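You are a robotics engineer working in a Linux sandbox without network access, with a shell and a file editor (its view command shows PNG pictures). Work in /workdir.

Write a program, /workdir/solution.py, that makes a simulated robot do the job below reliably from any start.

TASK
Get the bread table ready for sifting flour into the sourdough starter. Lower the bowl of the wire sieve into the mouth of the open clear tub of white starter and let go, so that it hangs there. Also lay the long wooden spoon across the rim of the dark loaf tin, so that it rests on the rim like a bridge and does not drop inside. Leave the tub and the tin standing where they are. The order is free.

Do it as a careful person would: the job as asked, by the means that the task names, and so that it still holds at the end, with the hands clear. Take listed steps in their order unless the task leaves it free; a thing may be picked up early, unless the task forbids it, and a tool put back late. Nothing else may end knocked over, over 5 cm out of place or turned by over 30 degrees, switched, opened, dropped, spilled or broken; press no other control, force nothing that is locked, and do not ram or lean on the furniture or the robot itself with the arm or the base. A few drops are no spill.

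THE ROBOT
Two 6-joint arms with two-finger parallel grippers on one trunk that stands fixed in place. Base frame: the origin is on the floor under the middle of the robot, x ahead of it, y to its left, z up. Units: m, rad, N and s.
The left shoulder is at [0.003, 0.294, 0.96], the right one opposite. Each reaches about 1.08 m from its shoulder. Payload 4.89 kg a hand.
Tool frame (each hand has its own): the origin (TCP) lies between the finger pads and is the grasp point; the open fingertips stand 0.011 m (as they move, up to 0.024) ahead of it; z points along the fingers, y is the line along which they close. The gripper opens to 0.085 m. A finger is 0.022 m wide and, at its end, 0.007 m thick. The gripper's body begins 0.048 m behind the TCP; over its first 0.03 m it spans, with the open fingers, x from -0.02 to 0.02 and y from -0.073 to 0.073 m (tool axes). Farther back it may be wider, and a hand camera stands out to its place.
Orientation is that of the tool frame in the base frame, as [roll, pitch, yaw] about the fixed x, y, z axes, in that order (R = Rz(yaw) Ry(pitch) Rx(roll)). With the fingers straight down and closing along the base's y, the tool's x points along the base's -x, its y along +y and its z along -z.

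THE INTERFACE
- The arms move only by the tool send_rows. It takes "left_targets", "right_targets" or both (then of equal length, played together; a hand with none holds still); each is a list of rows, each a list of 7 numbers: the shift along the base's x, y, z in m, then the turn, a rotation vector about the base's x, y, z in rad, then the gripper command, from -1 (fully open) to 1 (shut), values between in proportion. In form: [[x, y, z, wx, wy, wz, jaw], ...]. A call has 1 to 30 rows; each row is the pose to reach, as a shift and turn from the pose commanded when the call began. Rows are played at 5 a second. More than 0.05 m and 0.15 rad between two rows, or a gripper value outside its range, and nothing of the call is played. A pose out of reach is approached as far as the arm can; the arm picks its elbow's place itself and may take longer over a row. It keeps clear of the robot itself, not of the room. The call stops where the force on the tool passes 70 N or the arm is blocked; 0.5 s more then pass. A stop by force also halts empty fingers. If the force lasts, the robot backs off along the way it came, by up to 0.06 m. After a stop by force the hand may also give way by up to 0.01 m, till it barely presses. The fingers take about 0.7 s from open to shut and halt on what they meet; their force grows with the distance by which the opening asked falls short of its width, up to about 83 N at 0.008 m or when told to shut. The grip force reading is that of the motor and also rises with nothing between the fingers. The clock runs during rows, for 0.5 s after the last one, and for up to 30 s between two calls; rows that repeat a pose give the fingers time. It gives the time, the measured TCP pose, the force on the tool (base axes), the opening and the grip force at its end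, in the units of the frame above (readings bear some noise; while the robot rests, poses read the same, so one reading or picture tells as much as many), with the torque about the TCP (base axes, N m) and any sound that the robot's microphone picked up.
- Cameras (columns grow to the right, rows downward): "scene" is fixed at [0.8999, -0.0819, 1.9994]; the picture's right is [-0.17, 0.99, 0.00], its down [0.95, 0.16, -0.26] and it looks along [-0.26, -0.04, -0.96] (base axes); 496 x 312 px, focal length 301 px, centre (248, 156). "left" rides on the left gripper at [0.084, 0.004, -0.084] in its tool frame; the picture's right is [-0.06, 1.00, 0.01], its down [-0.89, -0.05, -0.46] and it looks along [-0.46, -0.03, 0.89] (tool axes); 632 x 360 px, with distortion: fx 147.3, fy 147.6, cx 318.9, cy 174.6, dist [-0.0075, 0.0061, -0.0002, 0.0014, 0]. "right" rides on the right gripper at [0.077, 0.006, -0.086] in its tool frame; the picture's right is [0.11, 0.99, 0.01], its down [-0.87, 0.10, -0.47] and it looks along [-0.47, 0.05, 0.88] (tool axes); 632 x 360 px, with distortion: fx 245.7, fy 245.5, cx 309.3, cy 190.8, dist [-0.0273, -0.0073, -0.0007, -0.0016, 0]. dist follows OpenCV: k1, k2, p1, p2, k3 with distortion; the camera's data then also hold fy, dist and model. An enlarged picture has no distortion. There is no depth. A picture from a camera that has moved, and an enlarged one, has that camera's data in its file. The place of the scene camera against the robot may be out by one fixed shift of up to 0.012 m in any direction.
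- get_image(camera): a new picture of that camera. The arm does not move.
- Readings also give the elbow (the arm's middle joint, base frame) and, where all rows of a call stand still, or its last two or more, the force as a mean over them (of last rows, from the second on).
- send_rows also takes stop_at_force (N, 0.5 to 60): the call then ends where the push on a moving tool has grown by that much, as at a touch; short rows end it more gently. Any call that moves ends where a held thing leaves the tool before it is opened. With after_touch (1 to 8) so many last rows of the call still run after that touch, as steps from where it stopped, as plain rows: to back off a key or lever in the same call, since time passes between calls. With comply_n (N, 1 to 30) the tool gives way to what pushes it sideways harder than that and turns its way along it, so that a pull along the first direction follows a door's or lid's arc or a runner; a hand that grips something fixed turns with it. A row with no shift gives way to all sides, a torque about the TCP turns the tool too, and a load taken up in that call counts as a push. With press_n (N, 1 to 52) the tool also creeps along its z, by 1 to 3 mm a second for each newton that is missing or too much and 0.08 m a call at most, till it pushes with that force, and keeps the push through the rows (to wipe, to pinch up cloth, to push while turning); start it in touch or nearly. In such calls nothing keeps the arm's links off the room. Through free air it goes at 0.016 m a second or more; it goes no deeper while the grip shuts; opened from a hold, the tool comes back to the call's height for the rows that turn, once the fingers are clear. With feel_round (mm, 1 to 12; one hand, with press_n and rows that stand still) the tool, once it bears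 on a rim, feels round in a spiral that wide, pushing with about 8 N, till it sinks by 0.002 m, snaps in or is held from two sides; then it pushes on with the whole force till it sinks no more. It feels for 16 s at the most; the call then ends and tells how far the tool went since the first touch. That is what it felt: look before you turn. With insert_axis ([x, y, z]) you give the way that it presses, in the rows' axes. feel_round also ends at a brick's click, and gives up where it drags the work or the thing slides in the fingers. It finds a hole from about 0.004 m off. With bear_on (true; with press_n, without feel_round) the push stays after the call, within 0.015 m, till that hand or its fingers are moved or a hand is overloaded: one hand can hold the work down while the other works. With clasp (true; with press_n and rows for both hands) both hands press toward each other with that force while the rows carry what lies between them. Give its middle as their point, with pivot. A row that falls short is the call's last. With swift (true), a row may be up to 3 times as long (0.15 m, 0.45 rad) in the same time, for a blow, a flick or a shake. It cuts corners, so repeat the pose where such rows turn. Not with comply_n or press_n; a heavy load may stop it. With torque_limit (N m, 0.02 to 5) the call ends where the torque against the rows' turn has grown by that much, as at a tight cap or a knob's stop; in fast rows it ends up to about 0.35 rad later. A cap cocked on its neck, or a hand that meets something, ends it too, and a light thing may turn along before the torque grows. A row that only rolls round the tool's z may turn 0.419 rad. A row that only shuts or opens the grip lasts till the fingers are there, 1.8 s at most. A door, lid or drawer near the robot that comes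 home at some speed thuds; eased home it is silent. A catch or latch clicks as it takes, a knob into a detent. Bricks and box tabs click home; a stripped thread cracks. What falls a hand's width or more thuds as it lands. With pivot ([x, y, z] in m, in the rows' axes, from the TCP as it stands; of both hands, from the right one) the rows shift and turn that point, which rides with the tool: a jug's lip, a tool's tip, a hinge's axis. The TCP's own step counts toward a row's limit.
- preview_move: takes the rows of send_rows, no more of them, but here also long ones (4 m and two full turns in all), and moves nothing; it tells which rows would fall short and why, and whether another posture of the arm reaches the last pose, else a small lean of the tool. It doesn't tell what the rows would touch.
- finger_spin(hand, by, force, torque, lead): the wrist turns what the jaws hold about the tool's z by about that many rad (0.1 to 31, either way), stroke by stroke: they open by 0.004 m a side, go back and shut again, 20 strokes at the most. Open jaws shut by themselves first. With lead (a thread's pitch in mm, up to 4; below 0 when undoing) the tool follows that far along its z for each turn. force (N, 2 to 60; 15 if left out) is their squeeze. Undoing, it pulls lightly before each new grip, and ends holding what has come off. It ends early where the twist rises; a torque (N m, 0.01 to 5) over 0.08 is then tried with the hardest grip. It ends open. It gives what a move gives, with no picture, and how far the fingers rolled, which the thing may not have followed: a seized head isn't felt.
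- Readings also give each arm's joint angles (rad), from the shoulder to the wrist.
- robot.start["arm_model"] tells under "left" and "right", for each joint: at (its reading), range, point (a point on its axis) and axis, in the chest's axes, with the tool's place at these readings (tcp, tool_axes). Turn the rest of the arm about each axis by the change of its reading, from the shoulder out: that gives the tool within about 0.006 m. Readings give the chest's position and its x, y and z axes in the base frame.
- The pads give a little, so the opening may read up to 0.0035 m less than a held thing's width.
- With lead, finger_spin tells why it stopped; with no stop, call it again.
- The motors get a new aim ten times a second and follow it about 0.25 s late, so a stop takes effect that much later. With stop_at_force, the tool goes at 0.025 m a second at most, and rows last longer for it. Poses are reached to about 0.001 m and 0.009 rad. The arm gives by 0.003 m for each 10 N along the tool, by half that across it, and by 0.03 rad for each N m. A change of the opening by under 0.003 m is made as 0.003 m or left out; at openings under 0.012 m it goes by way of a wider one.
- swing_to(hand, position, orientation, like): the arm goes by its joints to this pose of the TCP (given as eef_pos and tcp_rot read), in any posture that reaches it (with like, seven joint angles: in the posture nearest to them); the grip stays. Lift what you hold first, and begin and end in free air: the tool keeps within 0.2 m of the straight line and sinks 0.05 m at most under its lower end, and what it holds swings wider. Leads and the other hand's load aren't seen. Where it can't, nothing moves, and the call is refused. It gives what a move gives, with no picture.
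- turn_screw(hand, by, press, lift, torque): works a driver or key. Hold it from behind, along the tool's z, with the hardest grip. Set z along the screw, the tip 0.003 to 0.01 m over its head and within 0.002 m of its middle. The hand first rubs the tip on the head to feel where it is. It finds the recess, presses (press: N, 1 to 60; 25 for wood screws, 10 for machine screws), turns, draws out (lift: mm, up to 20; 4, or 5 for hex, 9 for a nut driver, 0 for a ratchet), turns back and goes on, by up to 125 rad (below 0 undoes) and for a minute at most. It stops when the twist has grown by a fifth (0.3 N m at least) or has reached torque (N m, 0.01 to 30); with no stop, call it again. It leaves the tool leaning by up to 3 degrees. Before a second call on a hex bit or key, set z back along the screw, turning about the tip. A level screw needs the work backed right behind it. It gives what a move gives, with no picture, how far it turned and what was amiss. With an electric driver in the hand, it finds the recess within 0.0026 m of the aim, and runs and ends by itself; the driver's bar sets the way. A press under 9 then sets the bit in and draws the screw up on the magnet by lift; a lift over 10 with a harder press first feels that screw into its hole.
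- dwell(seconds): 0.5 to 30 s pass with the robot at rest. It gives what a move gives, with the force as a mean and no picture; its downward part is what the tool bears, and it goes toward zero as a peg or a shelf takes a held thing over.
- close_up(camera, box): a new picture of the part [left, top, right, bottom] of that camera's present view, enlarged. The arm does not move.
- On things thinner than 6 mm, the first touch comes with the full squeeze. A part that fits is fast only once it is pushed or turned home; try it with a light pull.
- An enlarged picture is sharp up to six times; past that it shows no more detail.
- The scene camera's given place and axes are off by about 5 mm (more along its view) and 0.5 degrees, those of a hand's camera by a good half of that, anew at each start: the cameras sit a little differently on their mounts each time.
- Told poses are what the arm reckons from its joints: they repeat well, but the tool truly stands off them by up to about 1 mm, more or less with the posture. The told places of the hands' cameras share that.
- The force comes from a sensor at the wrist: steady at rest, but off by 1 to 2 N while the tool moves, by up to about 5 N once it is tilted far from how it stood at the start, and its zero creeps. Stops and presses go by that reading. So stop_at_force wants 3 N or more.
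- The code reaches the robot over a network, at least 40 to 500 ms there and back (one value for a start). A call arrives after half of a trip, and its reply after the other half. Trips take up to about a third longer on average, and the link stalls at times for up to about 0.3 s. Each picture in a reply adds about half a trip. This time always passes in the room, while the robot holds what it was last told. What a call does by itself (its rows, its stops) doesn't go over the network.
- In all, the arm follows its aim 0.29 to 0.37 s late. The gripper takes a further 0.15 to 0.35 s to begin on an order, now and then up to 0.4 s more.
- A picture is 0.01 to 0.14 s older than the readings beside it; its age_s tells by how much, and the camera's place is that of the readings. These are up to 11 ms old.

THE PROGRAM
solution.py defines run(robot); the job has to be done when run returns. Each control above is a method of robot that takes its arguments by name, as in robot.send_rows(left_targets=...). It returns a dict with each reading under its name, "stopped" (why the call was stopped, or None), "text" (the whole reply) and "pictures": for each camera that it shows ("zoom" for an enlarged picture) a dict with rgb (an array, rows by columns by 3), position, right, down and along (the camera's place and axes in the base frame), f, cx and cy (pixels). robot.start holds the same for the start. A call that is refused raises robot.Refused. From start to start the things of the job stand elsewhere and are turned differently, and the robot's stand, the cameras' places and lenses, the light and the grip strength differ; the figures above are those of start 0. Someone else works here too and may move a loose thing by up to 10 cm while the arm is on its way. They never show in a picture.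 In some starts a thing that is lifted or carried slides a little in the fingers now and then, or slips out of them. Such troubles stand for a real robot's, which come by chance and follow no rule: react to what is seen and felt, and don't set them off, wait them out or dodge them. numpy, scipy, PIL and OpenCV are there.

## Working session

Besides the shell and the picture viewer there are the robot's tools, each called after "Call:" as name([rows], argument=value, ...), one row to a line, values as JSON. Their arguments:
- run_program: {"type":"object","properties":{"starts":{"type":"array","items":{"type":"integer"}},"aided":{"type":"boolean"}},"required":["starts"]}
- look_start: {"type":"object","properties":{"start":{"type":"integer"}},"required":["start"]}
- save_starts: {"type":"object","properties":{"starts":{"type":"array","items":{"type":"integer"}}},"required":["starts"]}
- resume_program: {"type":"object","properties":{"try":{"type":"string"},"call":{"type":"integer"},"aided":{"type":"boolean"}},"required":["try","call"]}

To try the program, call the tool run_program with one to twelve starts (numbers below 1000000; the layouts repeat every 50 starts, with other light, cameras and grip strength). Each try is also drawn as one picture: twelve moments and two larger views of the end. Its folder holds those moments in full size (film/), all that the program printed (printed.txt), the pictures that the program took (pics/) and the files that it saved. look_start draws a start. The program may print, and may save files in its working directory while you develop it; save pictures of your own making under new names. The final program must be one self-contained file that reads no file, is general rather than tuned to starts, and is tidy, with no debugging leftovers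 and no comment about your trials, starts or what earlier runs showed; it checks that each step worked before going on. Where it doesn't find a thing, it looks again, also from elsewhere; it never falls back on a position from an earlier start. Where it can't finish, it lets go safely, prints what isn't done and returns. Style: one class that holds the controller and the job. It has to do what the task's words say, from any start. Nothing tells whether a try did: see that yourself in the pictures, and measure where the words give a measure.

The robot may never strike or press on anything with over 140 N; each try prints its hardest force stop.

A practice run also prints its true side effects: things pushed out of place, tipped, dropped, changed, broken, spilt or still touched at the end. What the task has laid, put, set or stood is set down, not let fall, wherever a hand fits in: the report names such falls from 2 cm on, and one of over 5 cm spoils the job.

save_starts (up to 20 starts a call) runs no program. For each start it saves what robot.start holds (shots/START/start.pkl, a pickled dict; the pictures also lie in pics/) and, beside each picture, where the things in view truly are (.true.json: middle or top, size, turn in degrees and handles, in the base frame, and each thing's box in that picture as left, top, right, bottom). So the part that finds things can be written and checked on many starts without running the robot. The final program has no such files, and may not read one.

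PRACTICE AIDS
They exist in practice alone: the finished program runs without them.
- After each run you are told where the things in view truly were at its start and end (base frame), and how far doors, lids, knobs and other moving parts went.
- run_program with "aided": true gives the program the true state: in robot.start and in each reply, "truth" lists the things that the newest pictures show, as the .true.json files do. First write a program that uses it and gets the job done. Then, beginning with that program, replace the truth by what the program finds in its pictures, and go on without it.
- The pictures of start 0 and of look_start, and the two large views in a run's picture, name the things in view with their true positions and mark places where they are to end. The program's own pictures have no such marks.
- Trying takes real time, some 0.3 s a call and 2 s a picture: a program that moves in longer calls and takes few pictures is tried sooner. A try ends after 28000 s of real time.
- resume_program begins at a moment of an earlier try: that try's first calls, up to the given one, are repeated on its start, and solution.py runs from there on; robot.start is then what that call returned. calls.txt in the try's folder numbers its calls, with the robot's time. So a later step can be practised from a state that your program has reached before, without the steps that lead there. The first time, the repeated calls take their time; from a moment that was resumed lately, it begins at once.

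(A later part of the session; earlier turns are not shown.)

View /workdir/runs/031_start2823/film.png

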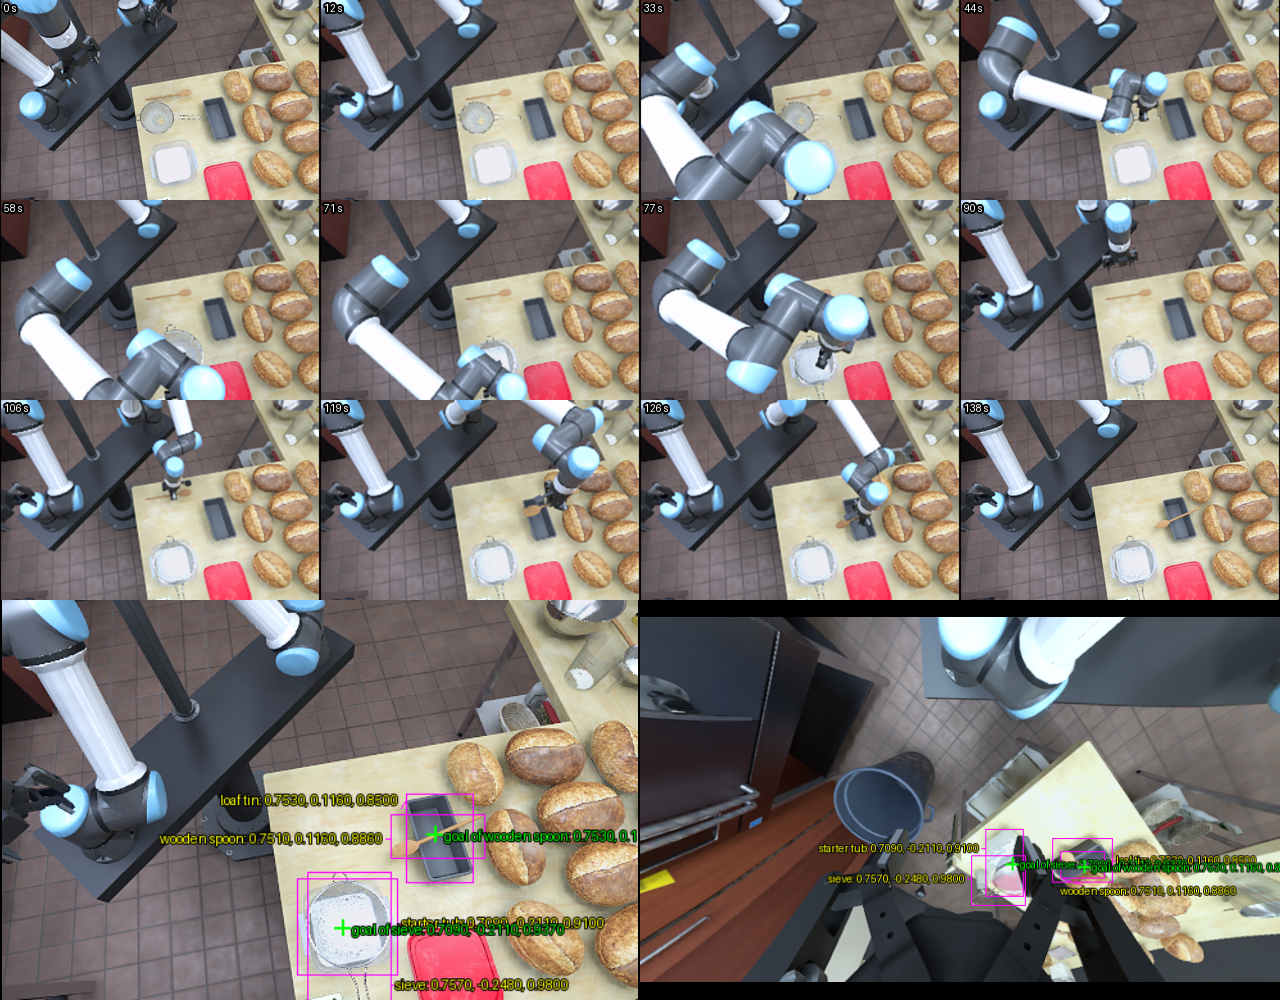

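Call:
run_program(starts=[3427,3528,3629,3730,3831,3932,4033,4134,4235,4336,4437,4538])

```text
start 3427: the program ran to its end; ended at 196 s after 104 calls; force stops 0; side effects: none; picture: runs/032_start3427/film.png
truly, at the start (base frame, m): sieve middle [0.49, -0.009, 0.827], turned -137.0 degrees; starter tub middle [0.615, -0.312, 0.874], turned -149.0 degrees; wooden spoon middle [0.396, 0.105, 0.792], turned -137.0 degrees; loaf tin middle [0.712, -0.004, 0.817], turned -137.0 degrees
truly, at the end (base frame, m): sieve middle [0.566, -0.345, 0.942], turned -150.0 degrees; starter tub middle [0.615, -0.312, 0.874], turned -149.0 degrees; wooden spoon middle [0.711, -0.003, 0.857], turned 133.0 degrees; loaf tin middle [0.712, -0.005, 0.817], turned -137.0 degrees
truly, parts that move: can opener crank turns from 0 (shut) to 360 (open) degrees: 0 at the start, 0 to 0 on the way, 0 at the end; can opener post slides from 0 (shut) to 185 (open) mm: -0 at the start, -0 to -0 on the way, -0 at the end
Done: the sieve hanging in the starter tub.
Done: the spoon lying across the loaf tin.

start 3528: the program ran to its end; ended at 157 s after 89 calls; force stops 0; side effects: none; picture: runs/032_start3528/film.png
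truly, at the start (base frame, m): sieve middle [0.563, 0.012, 0.836], turned -131.0 degrees; starter tub middle [0.704, -0.194, 0.883], turned 146.0 degrees; wooden spoon middle [0.456, 0.173, 0.8], turned 23.0 degrees; loaf tin middle [0.785, 0.04, 0.824], turned -131.0 degrees; golden sourdough loaf middle [0.709, 0.372, 0.834]
truly, at the end (base frame, m): sieve middle [0.674, -0.245, 0.952], turned -123.0 degrees; starter tub middle [0.704, -0.194, 0.883], turned 146.0 degrees; wooden spoon middle [0.785, 0.042, 0.862], turned 138.0 degrees; loaf tin middle [0.785, 0.04, 0.824], turned -131.0 degrees
truly, parts that move: can opener crank turns from 0 (shut) to 360 (open) degrees: 0 at the start, 0 to 0 on the way, 0 at the end; can opener post slides from 0 (shut) to 186 (open) mm: -0 at the start, -0 to -0 on the way, -0 at the end
Done: the sieve hanging in the starter tub.
Done: the spoon lying across the loaf tin.

start 3629: the program ran to its end; ended at 200 s after 116 calls; force stops 0; side effects: none; picture: runs/032_start3629/film.png
truly, at the start (base frame, m): sieve middle [0.451, 0.0, 0.96], turned -136.0 degrees; starter tub middle [0.65, -0.23, 1.014], turned -160.0 degrees; wooden spoon middle [0.384, 0.2, 0.919], turned -134.0 degrees; loaf tin middle [0.81, 0.026, 0.946], turned -135.0 degrees
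truly, at the end (base frame, m): sieve middle [0.584, -0.254, 1.092], turned -160.0 degrees; starter tub middle [0.65, -0.23, 1.014], turned -160.0 degrees; wooden spoon middle [0.811, 0.023, 0.987], turned -46.0 degrees; loaf tin middle [0.81, 0.026, 0.946], turned -135.0 degrees
truly, parts that move: can opener crank turns from 0 (shut) to 360 (open) degrees: 0 at the start, 0 to 0 on the way, 0 at the end; can opener post slides from 0 (shut) to 211 (open) mm: -0 at the start, -0 to -0 on the way, -0 at the end
Done: the sieve hanging in the starter tub.
Done: the spoon lying across the loaf tin.

start 3730: the program ran to its end; ended at 181 s after 91 calls; force stops 0; side effects: none; picture: runs/032_start3730/film.png
truly, at the start (base frame, m): sieve middle [0.453, 0.007, 0.956], turned -128.0 degrees; starter tub middle [0.635, -0.252, 1.009], turned 139.0 degrees; wooden spoon middle [0.417, 0.216, 0.916], turned 55.0 degrees; loaf tin middle [0.804, 0.033, 0.947], turned -120.0 degrees
truly, at the end (base frame, m): sieve middle [0.686, -0.296, 1.087], turned -42.0 degrees; starter tub middle [0.635, -0.252, 1.009], turned 139.0 degrees; wooden spoon middle [0.803, 0.034, 0.993], turned 150.0 degrees; loaf tin middle [0.804, 0.033, 0.947], turned -120.0 degrees
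truly, parts that move: can opener crank turns from 0 (shut) to 360 (open) degrees: 0 at the start, 0 to 0 on the way, 0 at the end; can opener post slides from 0 (shut) to 210 (open) mm: -0 at the start, -0 to -0 on the way, -0 at the end
Done: the sieve hanging in the starter tub.
Done: the spoon lying across the loaf tin.

start 3831: the program ran to its end; ended at 178 s after 112 calls; force stops 0; side effects: none; picture: runs/032_start3831/film.png
truly, at the start (base frame, m): sieve middle [0.509, 0.022, 0.948], turned -133.0 degrees; starter tub middle [0.627, -0.257, 1.001], turned 49.0 degrees; wooden spoon middle [0.353, 0.16, 0.907], turned 50.0 degrees; loaf tin middle [0.807, 0.032, 0.935], turned 53.0 degrees
truly, at the end (base frame, m): sieve middle [0.679, -0.301, 1.079], turned -41.0 degrees; starter tub middle [0.627, -0.257, 1.001], turned 49.0 degrees; wooden spoon middle [0.806, 0.035, 0.978], turned 143.0 degrees; loaf tin middle [0.807, 0.032, 0.935], turned 53.0 degrees
truly, parts that move: can opener crank turns from 0 (shut) to 360 (open) degrees: 0 at the start, 0 to 0 on the way, 0 at the end; can opener post slides from 0 (shut) to 210 (open) mm: -0 at the start, -0 to -0 on the way, -0 at the end
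Done: the sieve hanging in the starter tub.
Done: the spoon lying across the loaf tin.

start 3932: the program ran to its end; ended at 172 s after 92 calls; force stops 0; side effects: none; picture: runs/032_start3932/film.png
truly, at the start (base frame, m): sieve middle [0.573, 0.062, 0.858], turned -129.0 degrees; starter tub middle [0.688, -0.205, 0.907], turned 139.0 degrees; wooden spoon middle [0.392, 0.107, 0.821], turned 55.0 degrees; loaf tin middle [0.8, 0.098, 0.845], turned -129.0 degrees; lid middle [0.653, 0.29, 0.899], turned -37.0 degrees; salt shaker middle [0.553, 0.382, 0.859], turned -85.0 degrees; honey jar middle [0.653, 0.29, 0.858], turned -37.0 degrees
truly, at the end (base frame, m): sieve middle [0.648, -0.252, 0.977], turned -131.0 degrees; starter tub middle [0.688, -0.205, 0.907], turned 139.0 degrees; wooden spoon middle [0.801, 0.1, 0.882], turned 140.0 degrees; loaf tin middle [0.801, 0.098, 0.845], turned -129.0 degrees; salt shaker middle [0.553, 0.382, 0.859], turned -85.0 degrees
truly, parts that move: can opener crank turns from 0 (shut) to 360 (open) degrees: 0 at the start, 0 to 0 on the way, 0 at the end; can opener post slides from 0 (shut) to 191 (open) mm: -0 at the start, -0 to -0 on the way, -0 at the end
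Done: the sieve hanging in the starter tub.
Done: the spoon lying across the loaf tin.

start 4033: the program ran to its end; ended at 140 s after 89 calls; force stops 0; side effects: none; picture: runs/032_start4033/film.png
truly, at the start (base frame, m): sieve middle [0.544, -0.1, 0.84], turned 40.0 degrees; starter tub middle [0.648, -0.342, 0.887], turned 130.0 degrees; wooden spoon middle [0.546, 0.153, 0.805], turned -140.0 degrees; loaf tin middle [0.787, -0.114, 0.831], turned -141.0 degrees
truly, at the end (base frame, m): sieve middle [0.611, -0.295, 0.955], turned 130.0 degrees; starter tub middle [0.648, -0.342, 0.887], turned 130.0 degrees; wooden spoon middle [0.785, -0.113, 0.871], turned 129.0 degrees; loaf tin middle [0.787, -0.114, 0.831], turned -141.0 degrees
truly, parts that move: can opener crank turns from 0 (shut) to 360 (open) degrees: 0 at the start, 0 to 0 on the way, 0 at the end; can opener post slides from 0 (shut) to 184 (open) mm: -0 at the start, -0 to -0 on the way, -0 at the end
Done: the sieve hanging in the starter tub.
Done: the spoon lying across the loaf tin.

start 4134: the program ran to its end; ended at 149 s after 94 calls; force stops 0; side effects: none; picture: runs/032_start4134/film.png
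truly, at the start (base frame, m): sieve middle [0.588, -0.091, 0.961], turned -137.0 degrees; starter tub middle [0.659, -0.366, 1.015], turned 106.0 degrees; wooden spoon middle [0.48, 0.126, 0.921], turned 51.0 degrees; loaf tin middle [0.842, -0.086, 0.952], turned -137.0 degrees
truly, at the end (base frame, m): sieve middle [0.594, -0.387, 1.093], turned -164.0 degrees; starter tub middle [0.659, -0.366, 1.015], turned 106.0 degrees; wooden spoon middle [0.842, -0.085, 0.999], turned 132.0 degrees; loaf tin middle [0.842, -0.086, 0.952], turned -137.0 degrees
truly, parts that move: can opener crank turns from 0 (shut) to 360 (open) degrees: 0 at the start, 0 to 0 on the way, 0 at the end; can opener post slides from 0 (shut) to 211 (open) mm: -0 at the start, -0 to -0 on the way, -0 at the end
Done: the sieve hanging in the starter tub.
Done: the spoon lying across the loaf tin.

start 4235: the program ran to its end; ended at 160 s after 89 calls; force stops 0; side effects: none; picture: runs/032_start4235/film.png
truly, at the start (base frame, m): sieve middle [0.515, 0.049, 0.972], turned -128.0 degrees; starter tub middle [0.667, -0.278, 1.026], turned 141.0 degrees; wooden spoon middle [0.343, 0.11, 0.931], turned -124.0 degrees; loaf tin middle [0.77, 0.013, 0.958], turned -130.0 degrees
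truly, at the end (base frame, m): sieve middle [0.624, -0.334, 1.105], turned -129.0 degrees; starter tub middle [0.667, -0.278, 1.026], turned 141.0 degrees; wooden spoon middle [0.77, 0.016, 1.001], turned 140.0 degrees; loaf tin middle [0.77, 0.013, 0.958], turned -130.0 degrees; sugar pourer middle [0.57, 0.333, 0.998], turned 173.0 degrees
truly, parts that move: can opener crank turns from 0 (shut) to 360 (open) degrees: 0 at the start, 0 to 0 on the way, 0 at the end; can opener post slides from 0 (shut) to 213 (open) mm: -0 at the start, -0 to -0 on the way, -0 at the end
Done: the sieve hanging in the starter tub.
Done: the spoon lying across the loaf tin.

start 4336: the program ran to its end; ended at 159 s after 89 calls; force stops 0; side effects: none; picture: runs/032_start4336/film.png
truly, at the start (base frame, m): sieve middle [0.602, 0.02, 0.853], turned -128.0 degrees; starter tub middle [0.704, -0.222, 0.901], turned -50.0 degrees; wooden spoon middle [0.475, 0.166, 0.817], turned -148.0 degrees; loaf tin middle [0.825, 0.06, 0.844], turned -128.0 degrees
truly, at the end (base frame, m): sieve middle [0.658, -0.261, 0.97], turned -141.0 degrees; starter tub middle [0.704, -0.222, 0.901], turned -50.0 degrees; wooden spoon middle [0.825, 0.063, 0.884], turned 142.0 degrees; loaf tin middle [0.825, 0.06, 0.844], turned -128.0 degrees
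truly, parts that move: can opener crank turns from 0 (shut) to 360 (open) degrees: 0 at the start, 0 to 0 on the way, 0 at the end; can opener post slides from 0 (shut) to 188 (open) mm: -0 at the start, -0 to -0 on the way, -0 at the end
Done: the sieve hanging in the starter tub.
Done: the spoon lying across the loaf tin.

start 4437: the program ran to its end; ended at 151 s after 90 calls; force stops 0; side effects: none; picture: runs/032_start4437/film.png
truly, at the start (base frame, m): sieve middle [0.477, 0.008, 0.966], turned -141.0 degrees; starter tub middle [0.609, -0.318, 1.02], turned -75.0 degrees; wooden spoon middle [0.339, 0.101, 0.924], turned 43.0 degrees; loaf tin middle [0.734, -0.003, 0.952], turned -141.0 degrees; lid middle [0.601, 0.289, 1.009], turned 102.0 degrees
truly, at the end (base frame, m): sieve middle [0.543, -0.336, 1.099], turned -165.0 degrees; starter tub middle [0.61, -0.318, 1.02], turned -75.0 degrees; wooden spoon middle [0.733, -0.001, 0.995], turned 129.0 degrees; loaf tin middle [0.734, -0.003, 0.952], turned -141.0 degrees; lid middle [0.601, 0.289, 1.009], turned 102.0 degrees
truly, parts that move: can opener crank turns from 0 (shut) to 360 (open) degrees: 0 at the start, 0 to 0 on the way, 0 at the end; can opener post slides from 0 (shut) to 213 (open) mm: -0 at the start, -0 to -0 on the way, -0 at the end
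Done: the sieve hanging in the starter tub.
Done: the spoon lying across the loaf tin.

start 4538: the program ran to its end; ended at 151 s after 87 calls; force stops 0; side effects: none; picture: runs/032_start4538/film.png
truly, at the start (base frame, m): sieve middle [0.526, 0.164, 0.845], turned 52.0 degrees; starter tub middle [0.58, -0.129, 0.891], turned 141.0 degrees; wooden spoon middle [0.408, 0.205, 0.809], turned -132.0 degrees; loaf tin middle [0.742, 0.095, 0.835], turned -112.0 degrees
truly, at the end (base frame, m): sieve middle [0.627, -0.167, 0.96], turned -40.0 degrees; starter tub middle [0.58, -0.129, 0.891], turned 141.0 degrees; wooden spoon middle [0.741, 0.096, 0.874], turned 157.0 degrees; loaf tin middle [0.742, 0.095, 0.835], turned -112.0 degrees
truly, parts that move: can opener crank turns from 0 (shut) to 360 (open) degrees: 0 at the start, 0 to 0 on the way, 0 at the end; can opener post slides from 0 (shut) to 184 (open) mm: -0 at the start, -0 to -0 on the way, -0 at the end
Done: the sieve hanging in the starter tub.
Done: the spoon lying across the loaf tin.
```

Call:
run_program(starts=[4639,4740,4841,4942,5043,5144,5245,5346,5448,5500,5601,5702])

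```text
start 4639: the program ran to its end; ended at 141 s after 92 calls; force stops 0; side effects: none; picture: runs/033_start4639/film.png
truly, at the start (base frame, m): sieve middle [0.518, 0.03, 0.866], turned -138.0 degrees; starter tub middle [0.604, -0.188, 0.914], turned -64.0 degrees; wooden spoon middle [0.451, 0.155, 0.829], turned 38.0 degrees; loaf tin middle [0.748, 0.03, 0.857], turned -138.0 degrees
truly, at the end (base frame, m): sieve middle [0.55, -0.217, 0.985], turned -154.0 degrees; starter tub middle [0.604, -0.188, 0.914], turned -64.0 degrees; wooden spoon middle [0.747, 0.031, 0.9], turned 131.0 degrees; loaf tin middle [0.748, 0.029, 0.857], turned -138.0 degrees
truly, parts that move: can opener crank turns from 0 (shut) to 360 (open) degrees: 0 at the start, 0 to 0 on the way, 0 at the end; can opener post slides from 0 (shut) to 191 (open) mm: -0 at the start, -0 to -0 on the way, -0 at the end
Done: the sieve hanging in the starter tub.
Done: the spoon lying across the loaf tin.

start 4740: the program ran to its end; ended at 196 s after 89 calls; force stops 0; side effects: none; picture: runs/033_start4740/film.png
truly, at the start (base frame, m): sieve middle [0.524, 0.032, 0.973], turned -129.0 degrees; starter tub middle [0.677, -0.218, 1.027], turned 142.0 degrees; wooden spoon middle [0.424, 0.237, 0.932], turned 58.0 degrees; loaf tin middle [0.777, 0.075, 0.961], turned -129.0 degrees
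truly, at the end (base frame, m): sieve middle [0.636, -0.276, 1.106], turned -128.0 degrees; starter tub middle [0.677, -0.218, 1.027], turned 142.0 degrees; wooden spoon middle [0.776, 0.078, 1.005], turned 140.0 degrees; loaf tin middle [0.777, 0.075, 0.961], turned -129.0 degrees
truly, parts that move: can opener crank turns from 0 (shut) to 360 (open) degrees: 0 at the start, 0 to 0 on the way, 0 at the end; can opener post slides from 0 (shut) to 213 (open) mm: -0 at the start, -0 to -0 on the way, -0 at the end
Done: the sieve hanging in the starter tub.
Done: the spoon lying across the loaf tin.

start 4841: the program ran to its end; ended at 149 s after 89 calls; force stops 0; side effects: none; picture: runs/033_start4841/film.png
truly, at the start (base frame, m): sieve middle [0.477, -0.036, 0.841], turned -135.0 degrees; starter tub middle [0.558, -0.227, 0.889], turned 40.0 degrees; wooden spoon middle [0.376, 0.128, 0.805], turned 45.0 degrees; loaf tin middle [0.701, -0.022, 0.829], turned -135.0 degrees; can opener crank middle [0.732, -0.534, 0.924], turned to 0.0 degrees (shut 0.0, open 360.0)
truly, at the end (base frame, m): sieve middle [0.511, -0.265, 0.958], turned -139.0 degrees; starter tub middle [0.558, -0.227, 0.889], turned 40.0 degrees; wooden spoon middle [0.702, -0.022, 0.867], turned 135.0 degrees; loaf tin middle [0.701, -0.022, 0.829], turned -135.0 degrees
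truly, parts that move: can opener crank turns from 0 (shut) to 360 (open) degrees: 0 at the start, 0 to 0 on the way, 0 at the end; can opener post slides from 0 (shut) to 187 (open) mm: -0 at the start, -0 to -0 on the way, -0 at the end
Done: the sieve hanging in the starter tub.
Done: the spoon lying across the loaf tin.

start 4942: the program ran to its end; ended at 173 s after 93 calls; force stops 0; side effects: none; picture: runs/033_start4942/film.png
truly, at the start (base frame, m): sieve middle [0.512, 0.038, 0.942], turned -130.0 degrees; starter tub middle [0.64, -0.242, 0.994], turned 135.0 degrees; wooden spoon middle [0.39, 0.133, 0.902], turned 52.0 degrees; loaf tin middle [0.796, -0.048, 0.93], turned -132.0 degrees
truly, at the end (base frame, m): sieve middle [0.686, -0.289, 1.07], turned -45.0 degrees; starter tub middle [0.64, -0.242, 0.994], turned 135.0 degrees; wooden spoon middle [0.795, -0.047, 0.974], turned 137.0 degrees; loaf tin middle [0.796, -0.048, 0.93], turned -132.0 degrees
truly, parts that move: can opener crank turns from 0 (shut) to 360 (open) degrees: 0 at the start, 0 to 0 on the way, 0 at the end; can opener post slides from 0 (shut) to 206 (open) mm: -0 at the start, -0 to -0 on the way, -0 at the end
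Done: the sieve hanging in the starter tub.
Done: the spoon lying across the loaf tin.

start 5043: the program ran to its end; ended at 152 s after 90 calls; force stops 0; side effects: none; picture: runs/033_start5043/film.png
truly, at the start (base frame, m): sieve middle [0.604, -0.087, 0.929], turned -138.0 degrees; starter tub middle [0.712, -0.389, 0.982], turned 130.0 degrees; wooden spoon middle [0.472, -0.021, 0.889], turned 38.0 degrees; loaf tin middle [0.852, -0.085, 0.915], turned -138.0 degrees
truly, at the end (base frame, m): sieve middle [0.662, -0.431, 1.058], turned -141.0 degrees; starter tub middle [0.712, -0.389, 0.982], turned 130.0 degrees; wooden spoon middle [0.853, -0.086, 0.956], turned 132.0 degrees; loaf tin middle [0.852, -0.085, 0.915], turned -138.0 degrees
truly, parts that move: can opener crank turns from 0 (shut) to 360 (open) degrees: 0 at the start, 0 to 0 on the way, 0 at the end; can opener post slides from 0 (shut) to 206 (open) mm: -0 at the start, -0 to -0 on the way, -0 at the end
Done: the sieve hanging in the starter tub.
Done: the spoon lying across the loaf tin.

start 5144: the program ran to its end; ended at 184 s after 108 calls; force stops 0; side effects: none; picture: runs/033_start5144/film.png
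truly, at the start (base frame, m): sieve middle [0.561, -0.033, 0.854], turned -135.0 degrees; starter tub middle [0.62, -0.268, 0.902], turned -57.0 degrees; wooden spoon middle [0.46, 0.18, 0.818], turned 39.0 degrees; loaf tin middle [0.789, -0.02, 0.843], turned -135.0 degrees
truly, at the end (base frame, m): sieve middle [0.654, -0.318, 0.972], turned -58.0 degrees; starter tub middle [0.62, -0.268, 0.902], turned -57.0 degrees; wooden spoon middle [0.788, -0.018, 0.882], turned 135.0 degrees; loaf tin middle [0.789, -0.02, 0.843], turned -135.0 degrees
truly, parts that move: can opener crank turns from 0 (shut) to 360 (open) degrees: 0 at the start, 0 to 0 on the way, 0 at the end; can opener post slides from 0 (shut) to 189 (open) mm: -0 at the start, -0 to -0 on the way, -0 at the end
Done: the sieve hanging in the starter tub.
Done: the spoon lying across the loaf tin.

start 5245: the program ran to its end; ended at 190 s after 111 calls; force stops 0; side effects: none; picture: runs/033_start5245/film.png
truly, at the start (base frame, m): sieve middle [0.529, -0.028, 0.874], turned -132.0 degrees; starter tub middle [0.655, -0.258, 0.922], turned 139.0 degrees; wooden spoon middle [0.362, 0.057, 0.837], turned 33.0 degrees; loaf tin middle [0.757, -0.001, 0.862], turned -132.0 degrees
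truly, at the end (base frame, m): sieve middle [0.7, -0.299, 0.993], turned -42.0 degrees; starter tub middle [0.655, -0.258, 0.922], turned 139.0 degrees; wooden spoon middle [0.757, 0.002, 0.901], turned 138.0 degrees; loaf tin middle [0.757, -0.001, 0.862], turned -132.0 degrees
truly, parts that move: can opener crank turns from 0 (shut) to 360 (open) degrees: 0 at the start, 0 to 0 on the way, 0 at the end; can opener post slides from 0 (shut) to 191 (open) mm: -0 at the start, -0 to -0 on the way, -0 at the end
Done: the sieve hanging in the starter tub.
Done: the spoon lying across the loaf tin.

start 5346: the program ran to its end; ended at 161 s after 89 calls; force stops 0; side effects: none; picture: runs/033_start5346/film.png
truly, at the start (base frame, m): sieve middle [0.515, -0.037, 0.848], turned -136.0 degrees; starter tub middle [0.621, -0.273, 0.896], turned 135.0 degrees; wooden spoon middle [0.388, 0.067, 0.812], turned 37.0 degrees; loaf tin middle [0.742, -0.029, 0.837], turned -136.0 degrees
truly, at the end (base frame, m): sieve middle [0.577, -0.317, 0.966], turned -136.0 degrees; starter tub middle [0.621, -0.273, 0.896], turned 135.0 degrees; wooden spoon middle [0.742, -0.028, 0.876], turned 134.0 degrees; loaf tin middle [0.742, -0.029, 0.837], turned -136.0 degrees
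truly, parts that move: can opener crank turns from 0 (shut) to 360 (open) degrees: 0 at the start, 0 to 0 on the way, 0 at the end; can opener post slides from 0 (shut) to 189 (open) mm: -0 at the start, -0 to -0 on the way, -0 at the end
Done: the sieve hanging in the starter tub.
Done: the spoon lying across the loaf tin.

start 5448: the program ran to its end; ended at 183 s after 94 calls; force stops 0; side effects: none; picture: runs/033_start5448/film.png
truly, at the start (base frame, m): sieve middle [0.555, -0.022, 0.963], turned -131.0 degrees; starter tub middle [0.699, -0.273, 1.017], turned 140.0 degrees; wooden spoon middle [0.501, 0.143, 0.923], turned -124.0 degrees; loaf tin middle [0.806, 0.012, 0.95], turned -131.0 degrees
truly, at the end (base frame, m): sieve middle [0.655, -0.327, 1.094], turned -129.0 degrees; starter tub middle [0.699, -0.273, 1.017], turned 140.0 degrees; wooden spoon middle [0.807, 0.01, 0.993], turned -42.0 degrees; loaf tin middle [0.806, 0.012, 0.95], turned -131.0 degrees
truly, parts that move: can opener crank turns from 0 (shut) to 360 (open) degrees: 0 at the start, 0 to 0 on the way, 0 at the end; can opener post slides from 0 (shut) to 210 (open) mm: -0 at the start, -0 to -0 on the way, -0 at the end
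Done: the sieve hanging in the starter tub.
Done: the spoon lying across the loaf tin.

start 5500: the program ran to its end; ended at 193 s after 106 calls; force stops 0; side effects: none; picture: runs/033_start5500/film.png
truly, at the start (base frame, m): sieve middle [0.663, 0.066, 0.937], turned 45.0 degrees; starter tub middle [0.68, -0.305, 0.989], turned -17.0 degrees; wooden spoon middle [0.44, 0.116, 0.896], turned -154.0 degrees; loaf tin middle [0.882, -0.012, 0.923], turned 45.0 degrees
truly, at the end (base frame, m): sieve middle [0.743, -0.324, 1.065], turned -17.0 degrees; starter tub middle [0.68, -0.304, 0.989], turned -17.0 degrees; wooden spoon middle [0.882, -0.011, 0.965], turned 136.0 degrees; loaf tin middle [0.882, -0.012, 0.923], turned 45.0 degrees
truly, parts that move: can opener crank turns from 0 (shut) to 360 (open) degrees: 0 at the start, 0 to 0 on the way, 0 at the end; can opener post slides from 0 (shut) to 207 (open) mm: -0 at the start, -0 to -0 on the way, -0 at the end
Done: the sieve hanging in the starter tub.
Done: the spoon lying across the loaf tin.

start 5601: the program ran to its end; ended at 161 s after 94 calls; force stops 0; side effects: none; picture: runs/033_start5601/film.png
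truly, at the start (base frame, m): sieve middle [0.525, -0.066, 0.961], turned -141.0 degrees; starter tub middle [0.623, -0.342, 1.015], turned 130.0 degrees; wooden spoon middle [0.426, 0.073, 0.92], turned -141.0 degrees; loaf tin middle [0.781, -0.077, 0.95], turned -141.0 degrees
truly, at the end (base frame, m): sieve middle [0.572, -0.389, 1.094], turned -140.0 degrees; starter tub middle [0.623, -0.342, 1.015], turned 130.0 degrees; wooden spoon middle [0.78, -0.075, 0.996], turned 129.0 degrees; loaf tin middle [0.781, -0.077, 0.95], turned -141.0 degrees
truly, parts that move: can opener crank turns from 0 (shut) to 360 (open) degrees: 0 at the start, 0 to 0 on the way, 0 at the end; can opener post slides from 0 (shut) to 213 (open) mm: -0 at the start, -0 to -0 on the way, -0 at the end
Done: the sieve hanging in the starter tub.
Done: the spoon lying across the loaf tin.

start 5702: the program ran to its end; ended at 156 s after 91 calls; force stops 0; side effects: none; picture: runs/033_start5702/film.png
truly, at the start (base frame, m): sieve middle [0.591, 0.005, 0.951], turned -135.0 degrees; starter tub middle [0.705, -0.293, 1.004], turned 54.0 degrees; wooden spoon middle [0.494, 0.218, 0.912], turned 50.0 degrees; loaf tin middle [0.841, 0.018, 0.942], turned -135.0 degrees
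truly, at the end (base frame, m): sieve middle [0.668, -0.349, 1.081], turned -126.0 degrees; starter tub middle [0.705, -0.293, 1.004], turned 54.0 degrees; wooden spoon middle [0.84, 0.019, 0.988], turned 134.0 degrees; loaf tin middle [0.841, 0.018, 0.942], turned -135.0 degrees
truly, parts that move: can opener crank turns from 0 (shut) to 360 (open) degrees: 0 at the start, 0 to 0 on the way, 0 at the end; can opener post slides from 0 (shut) to 208 (open) mm: -0 at the start, -0 to -0 on the way, -0 at the end
Done: the sieve hanging in the starter tub.
Done: the spoon lying across the loaf tin.
```

View /workdir/runs/033_start5500/film.png

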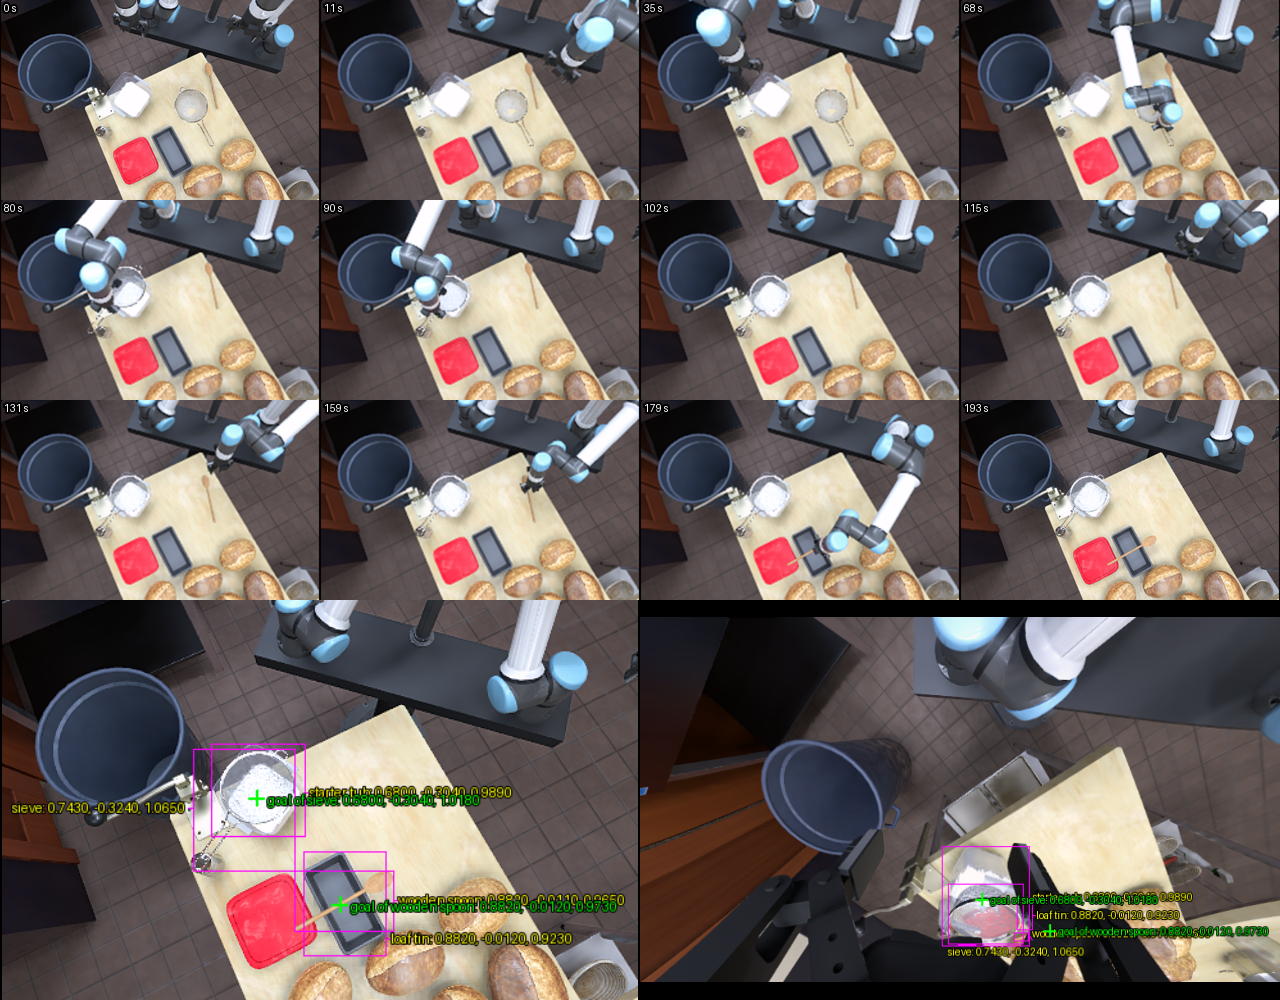

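```bash
cd /workdir && md5sum solution.py runs/033_start5702/solution.py runs/030_start1005/solution.py && grep -nE "truth|open\(|\.save|imwrite|pickle|TODO|debug" solution.py; cat runs/03[0-3]_start*/printed.txt | sort | uniq -c
```

```text
f0df10941a84e6010350041885c0609f  solution.py
f0df10941a84e6010350041885c0609f  runs/033_start5702/solution.py
f0df10941a84e6010350041885c0609f  runs/030_start1005/solution.py
     48 Done: the sieve hanging in the starter tub.
     48 Done: the spoon lying across the loaf tin.
```

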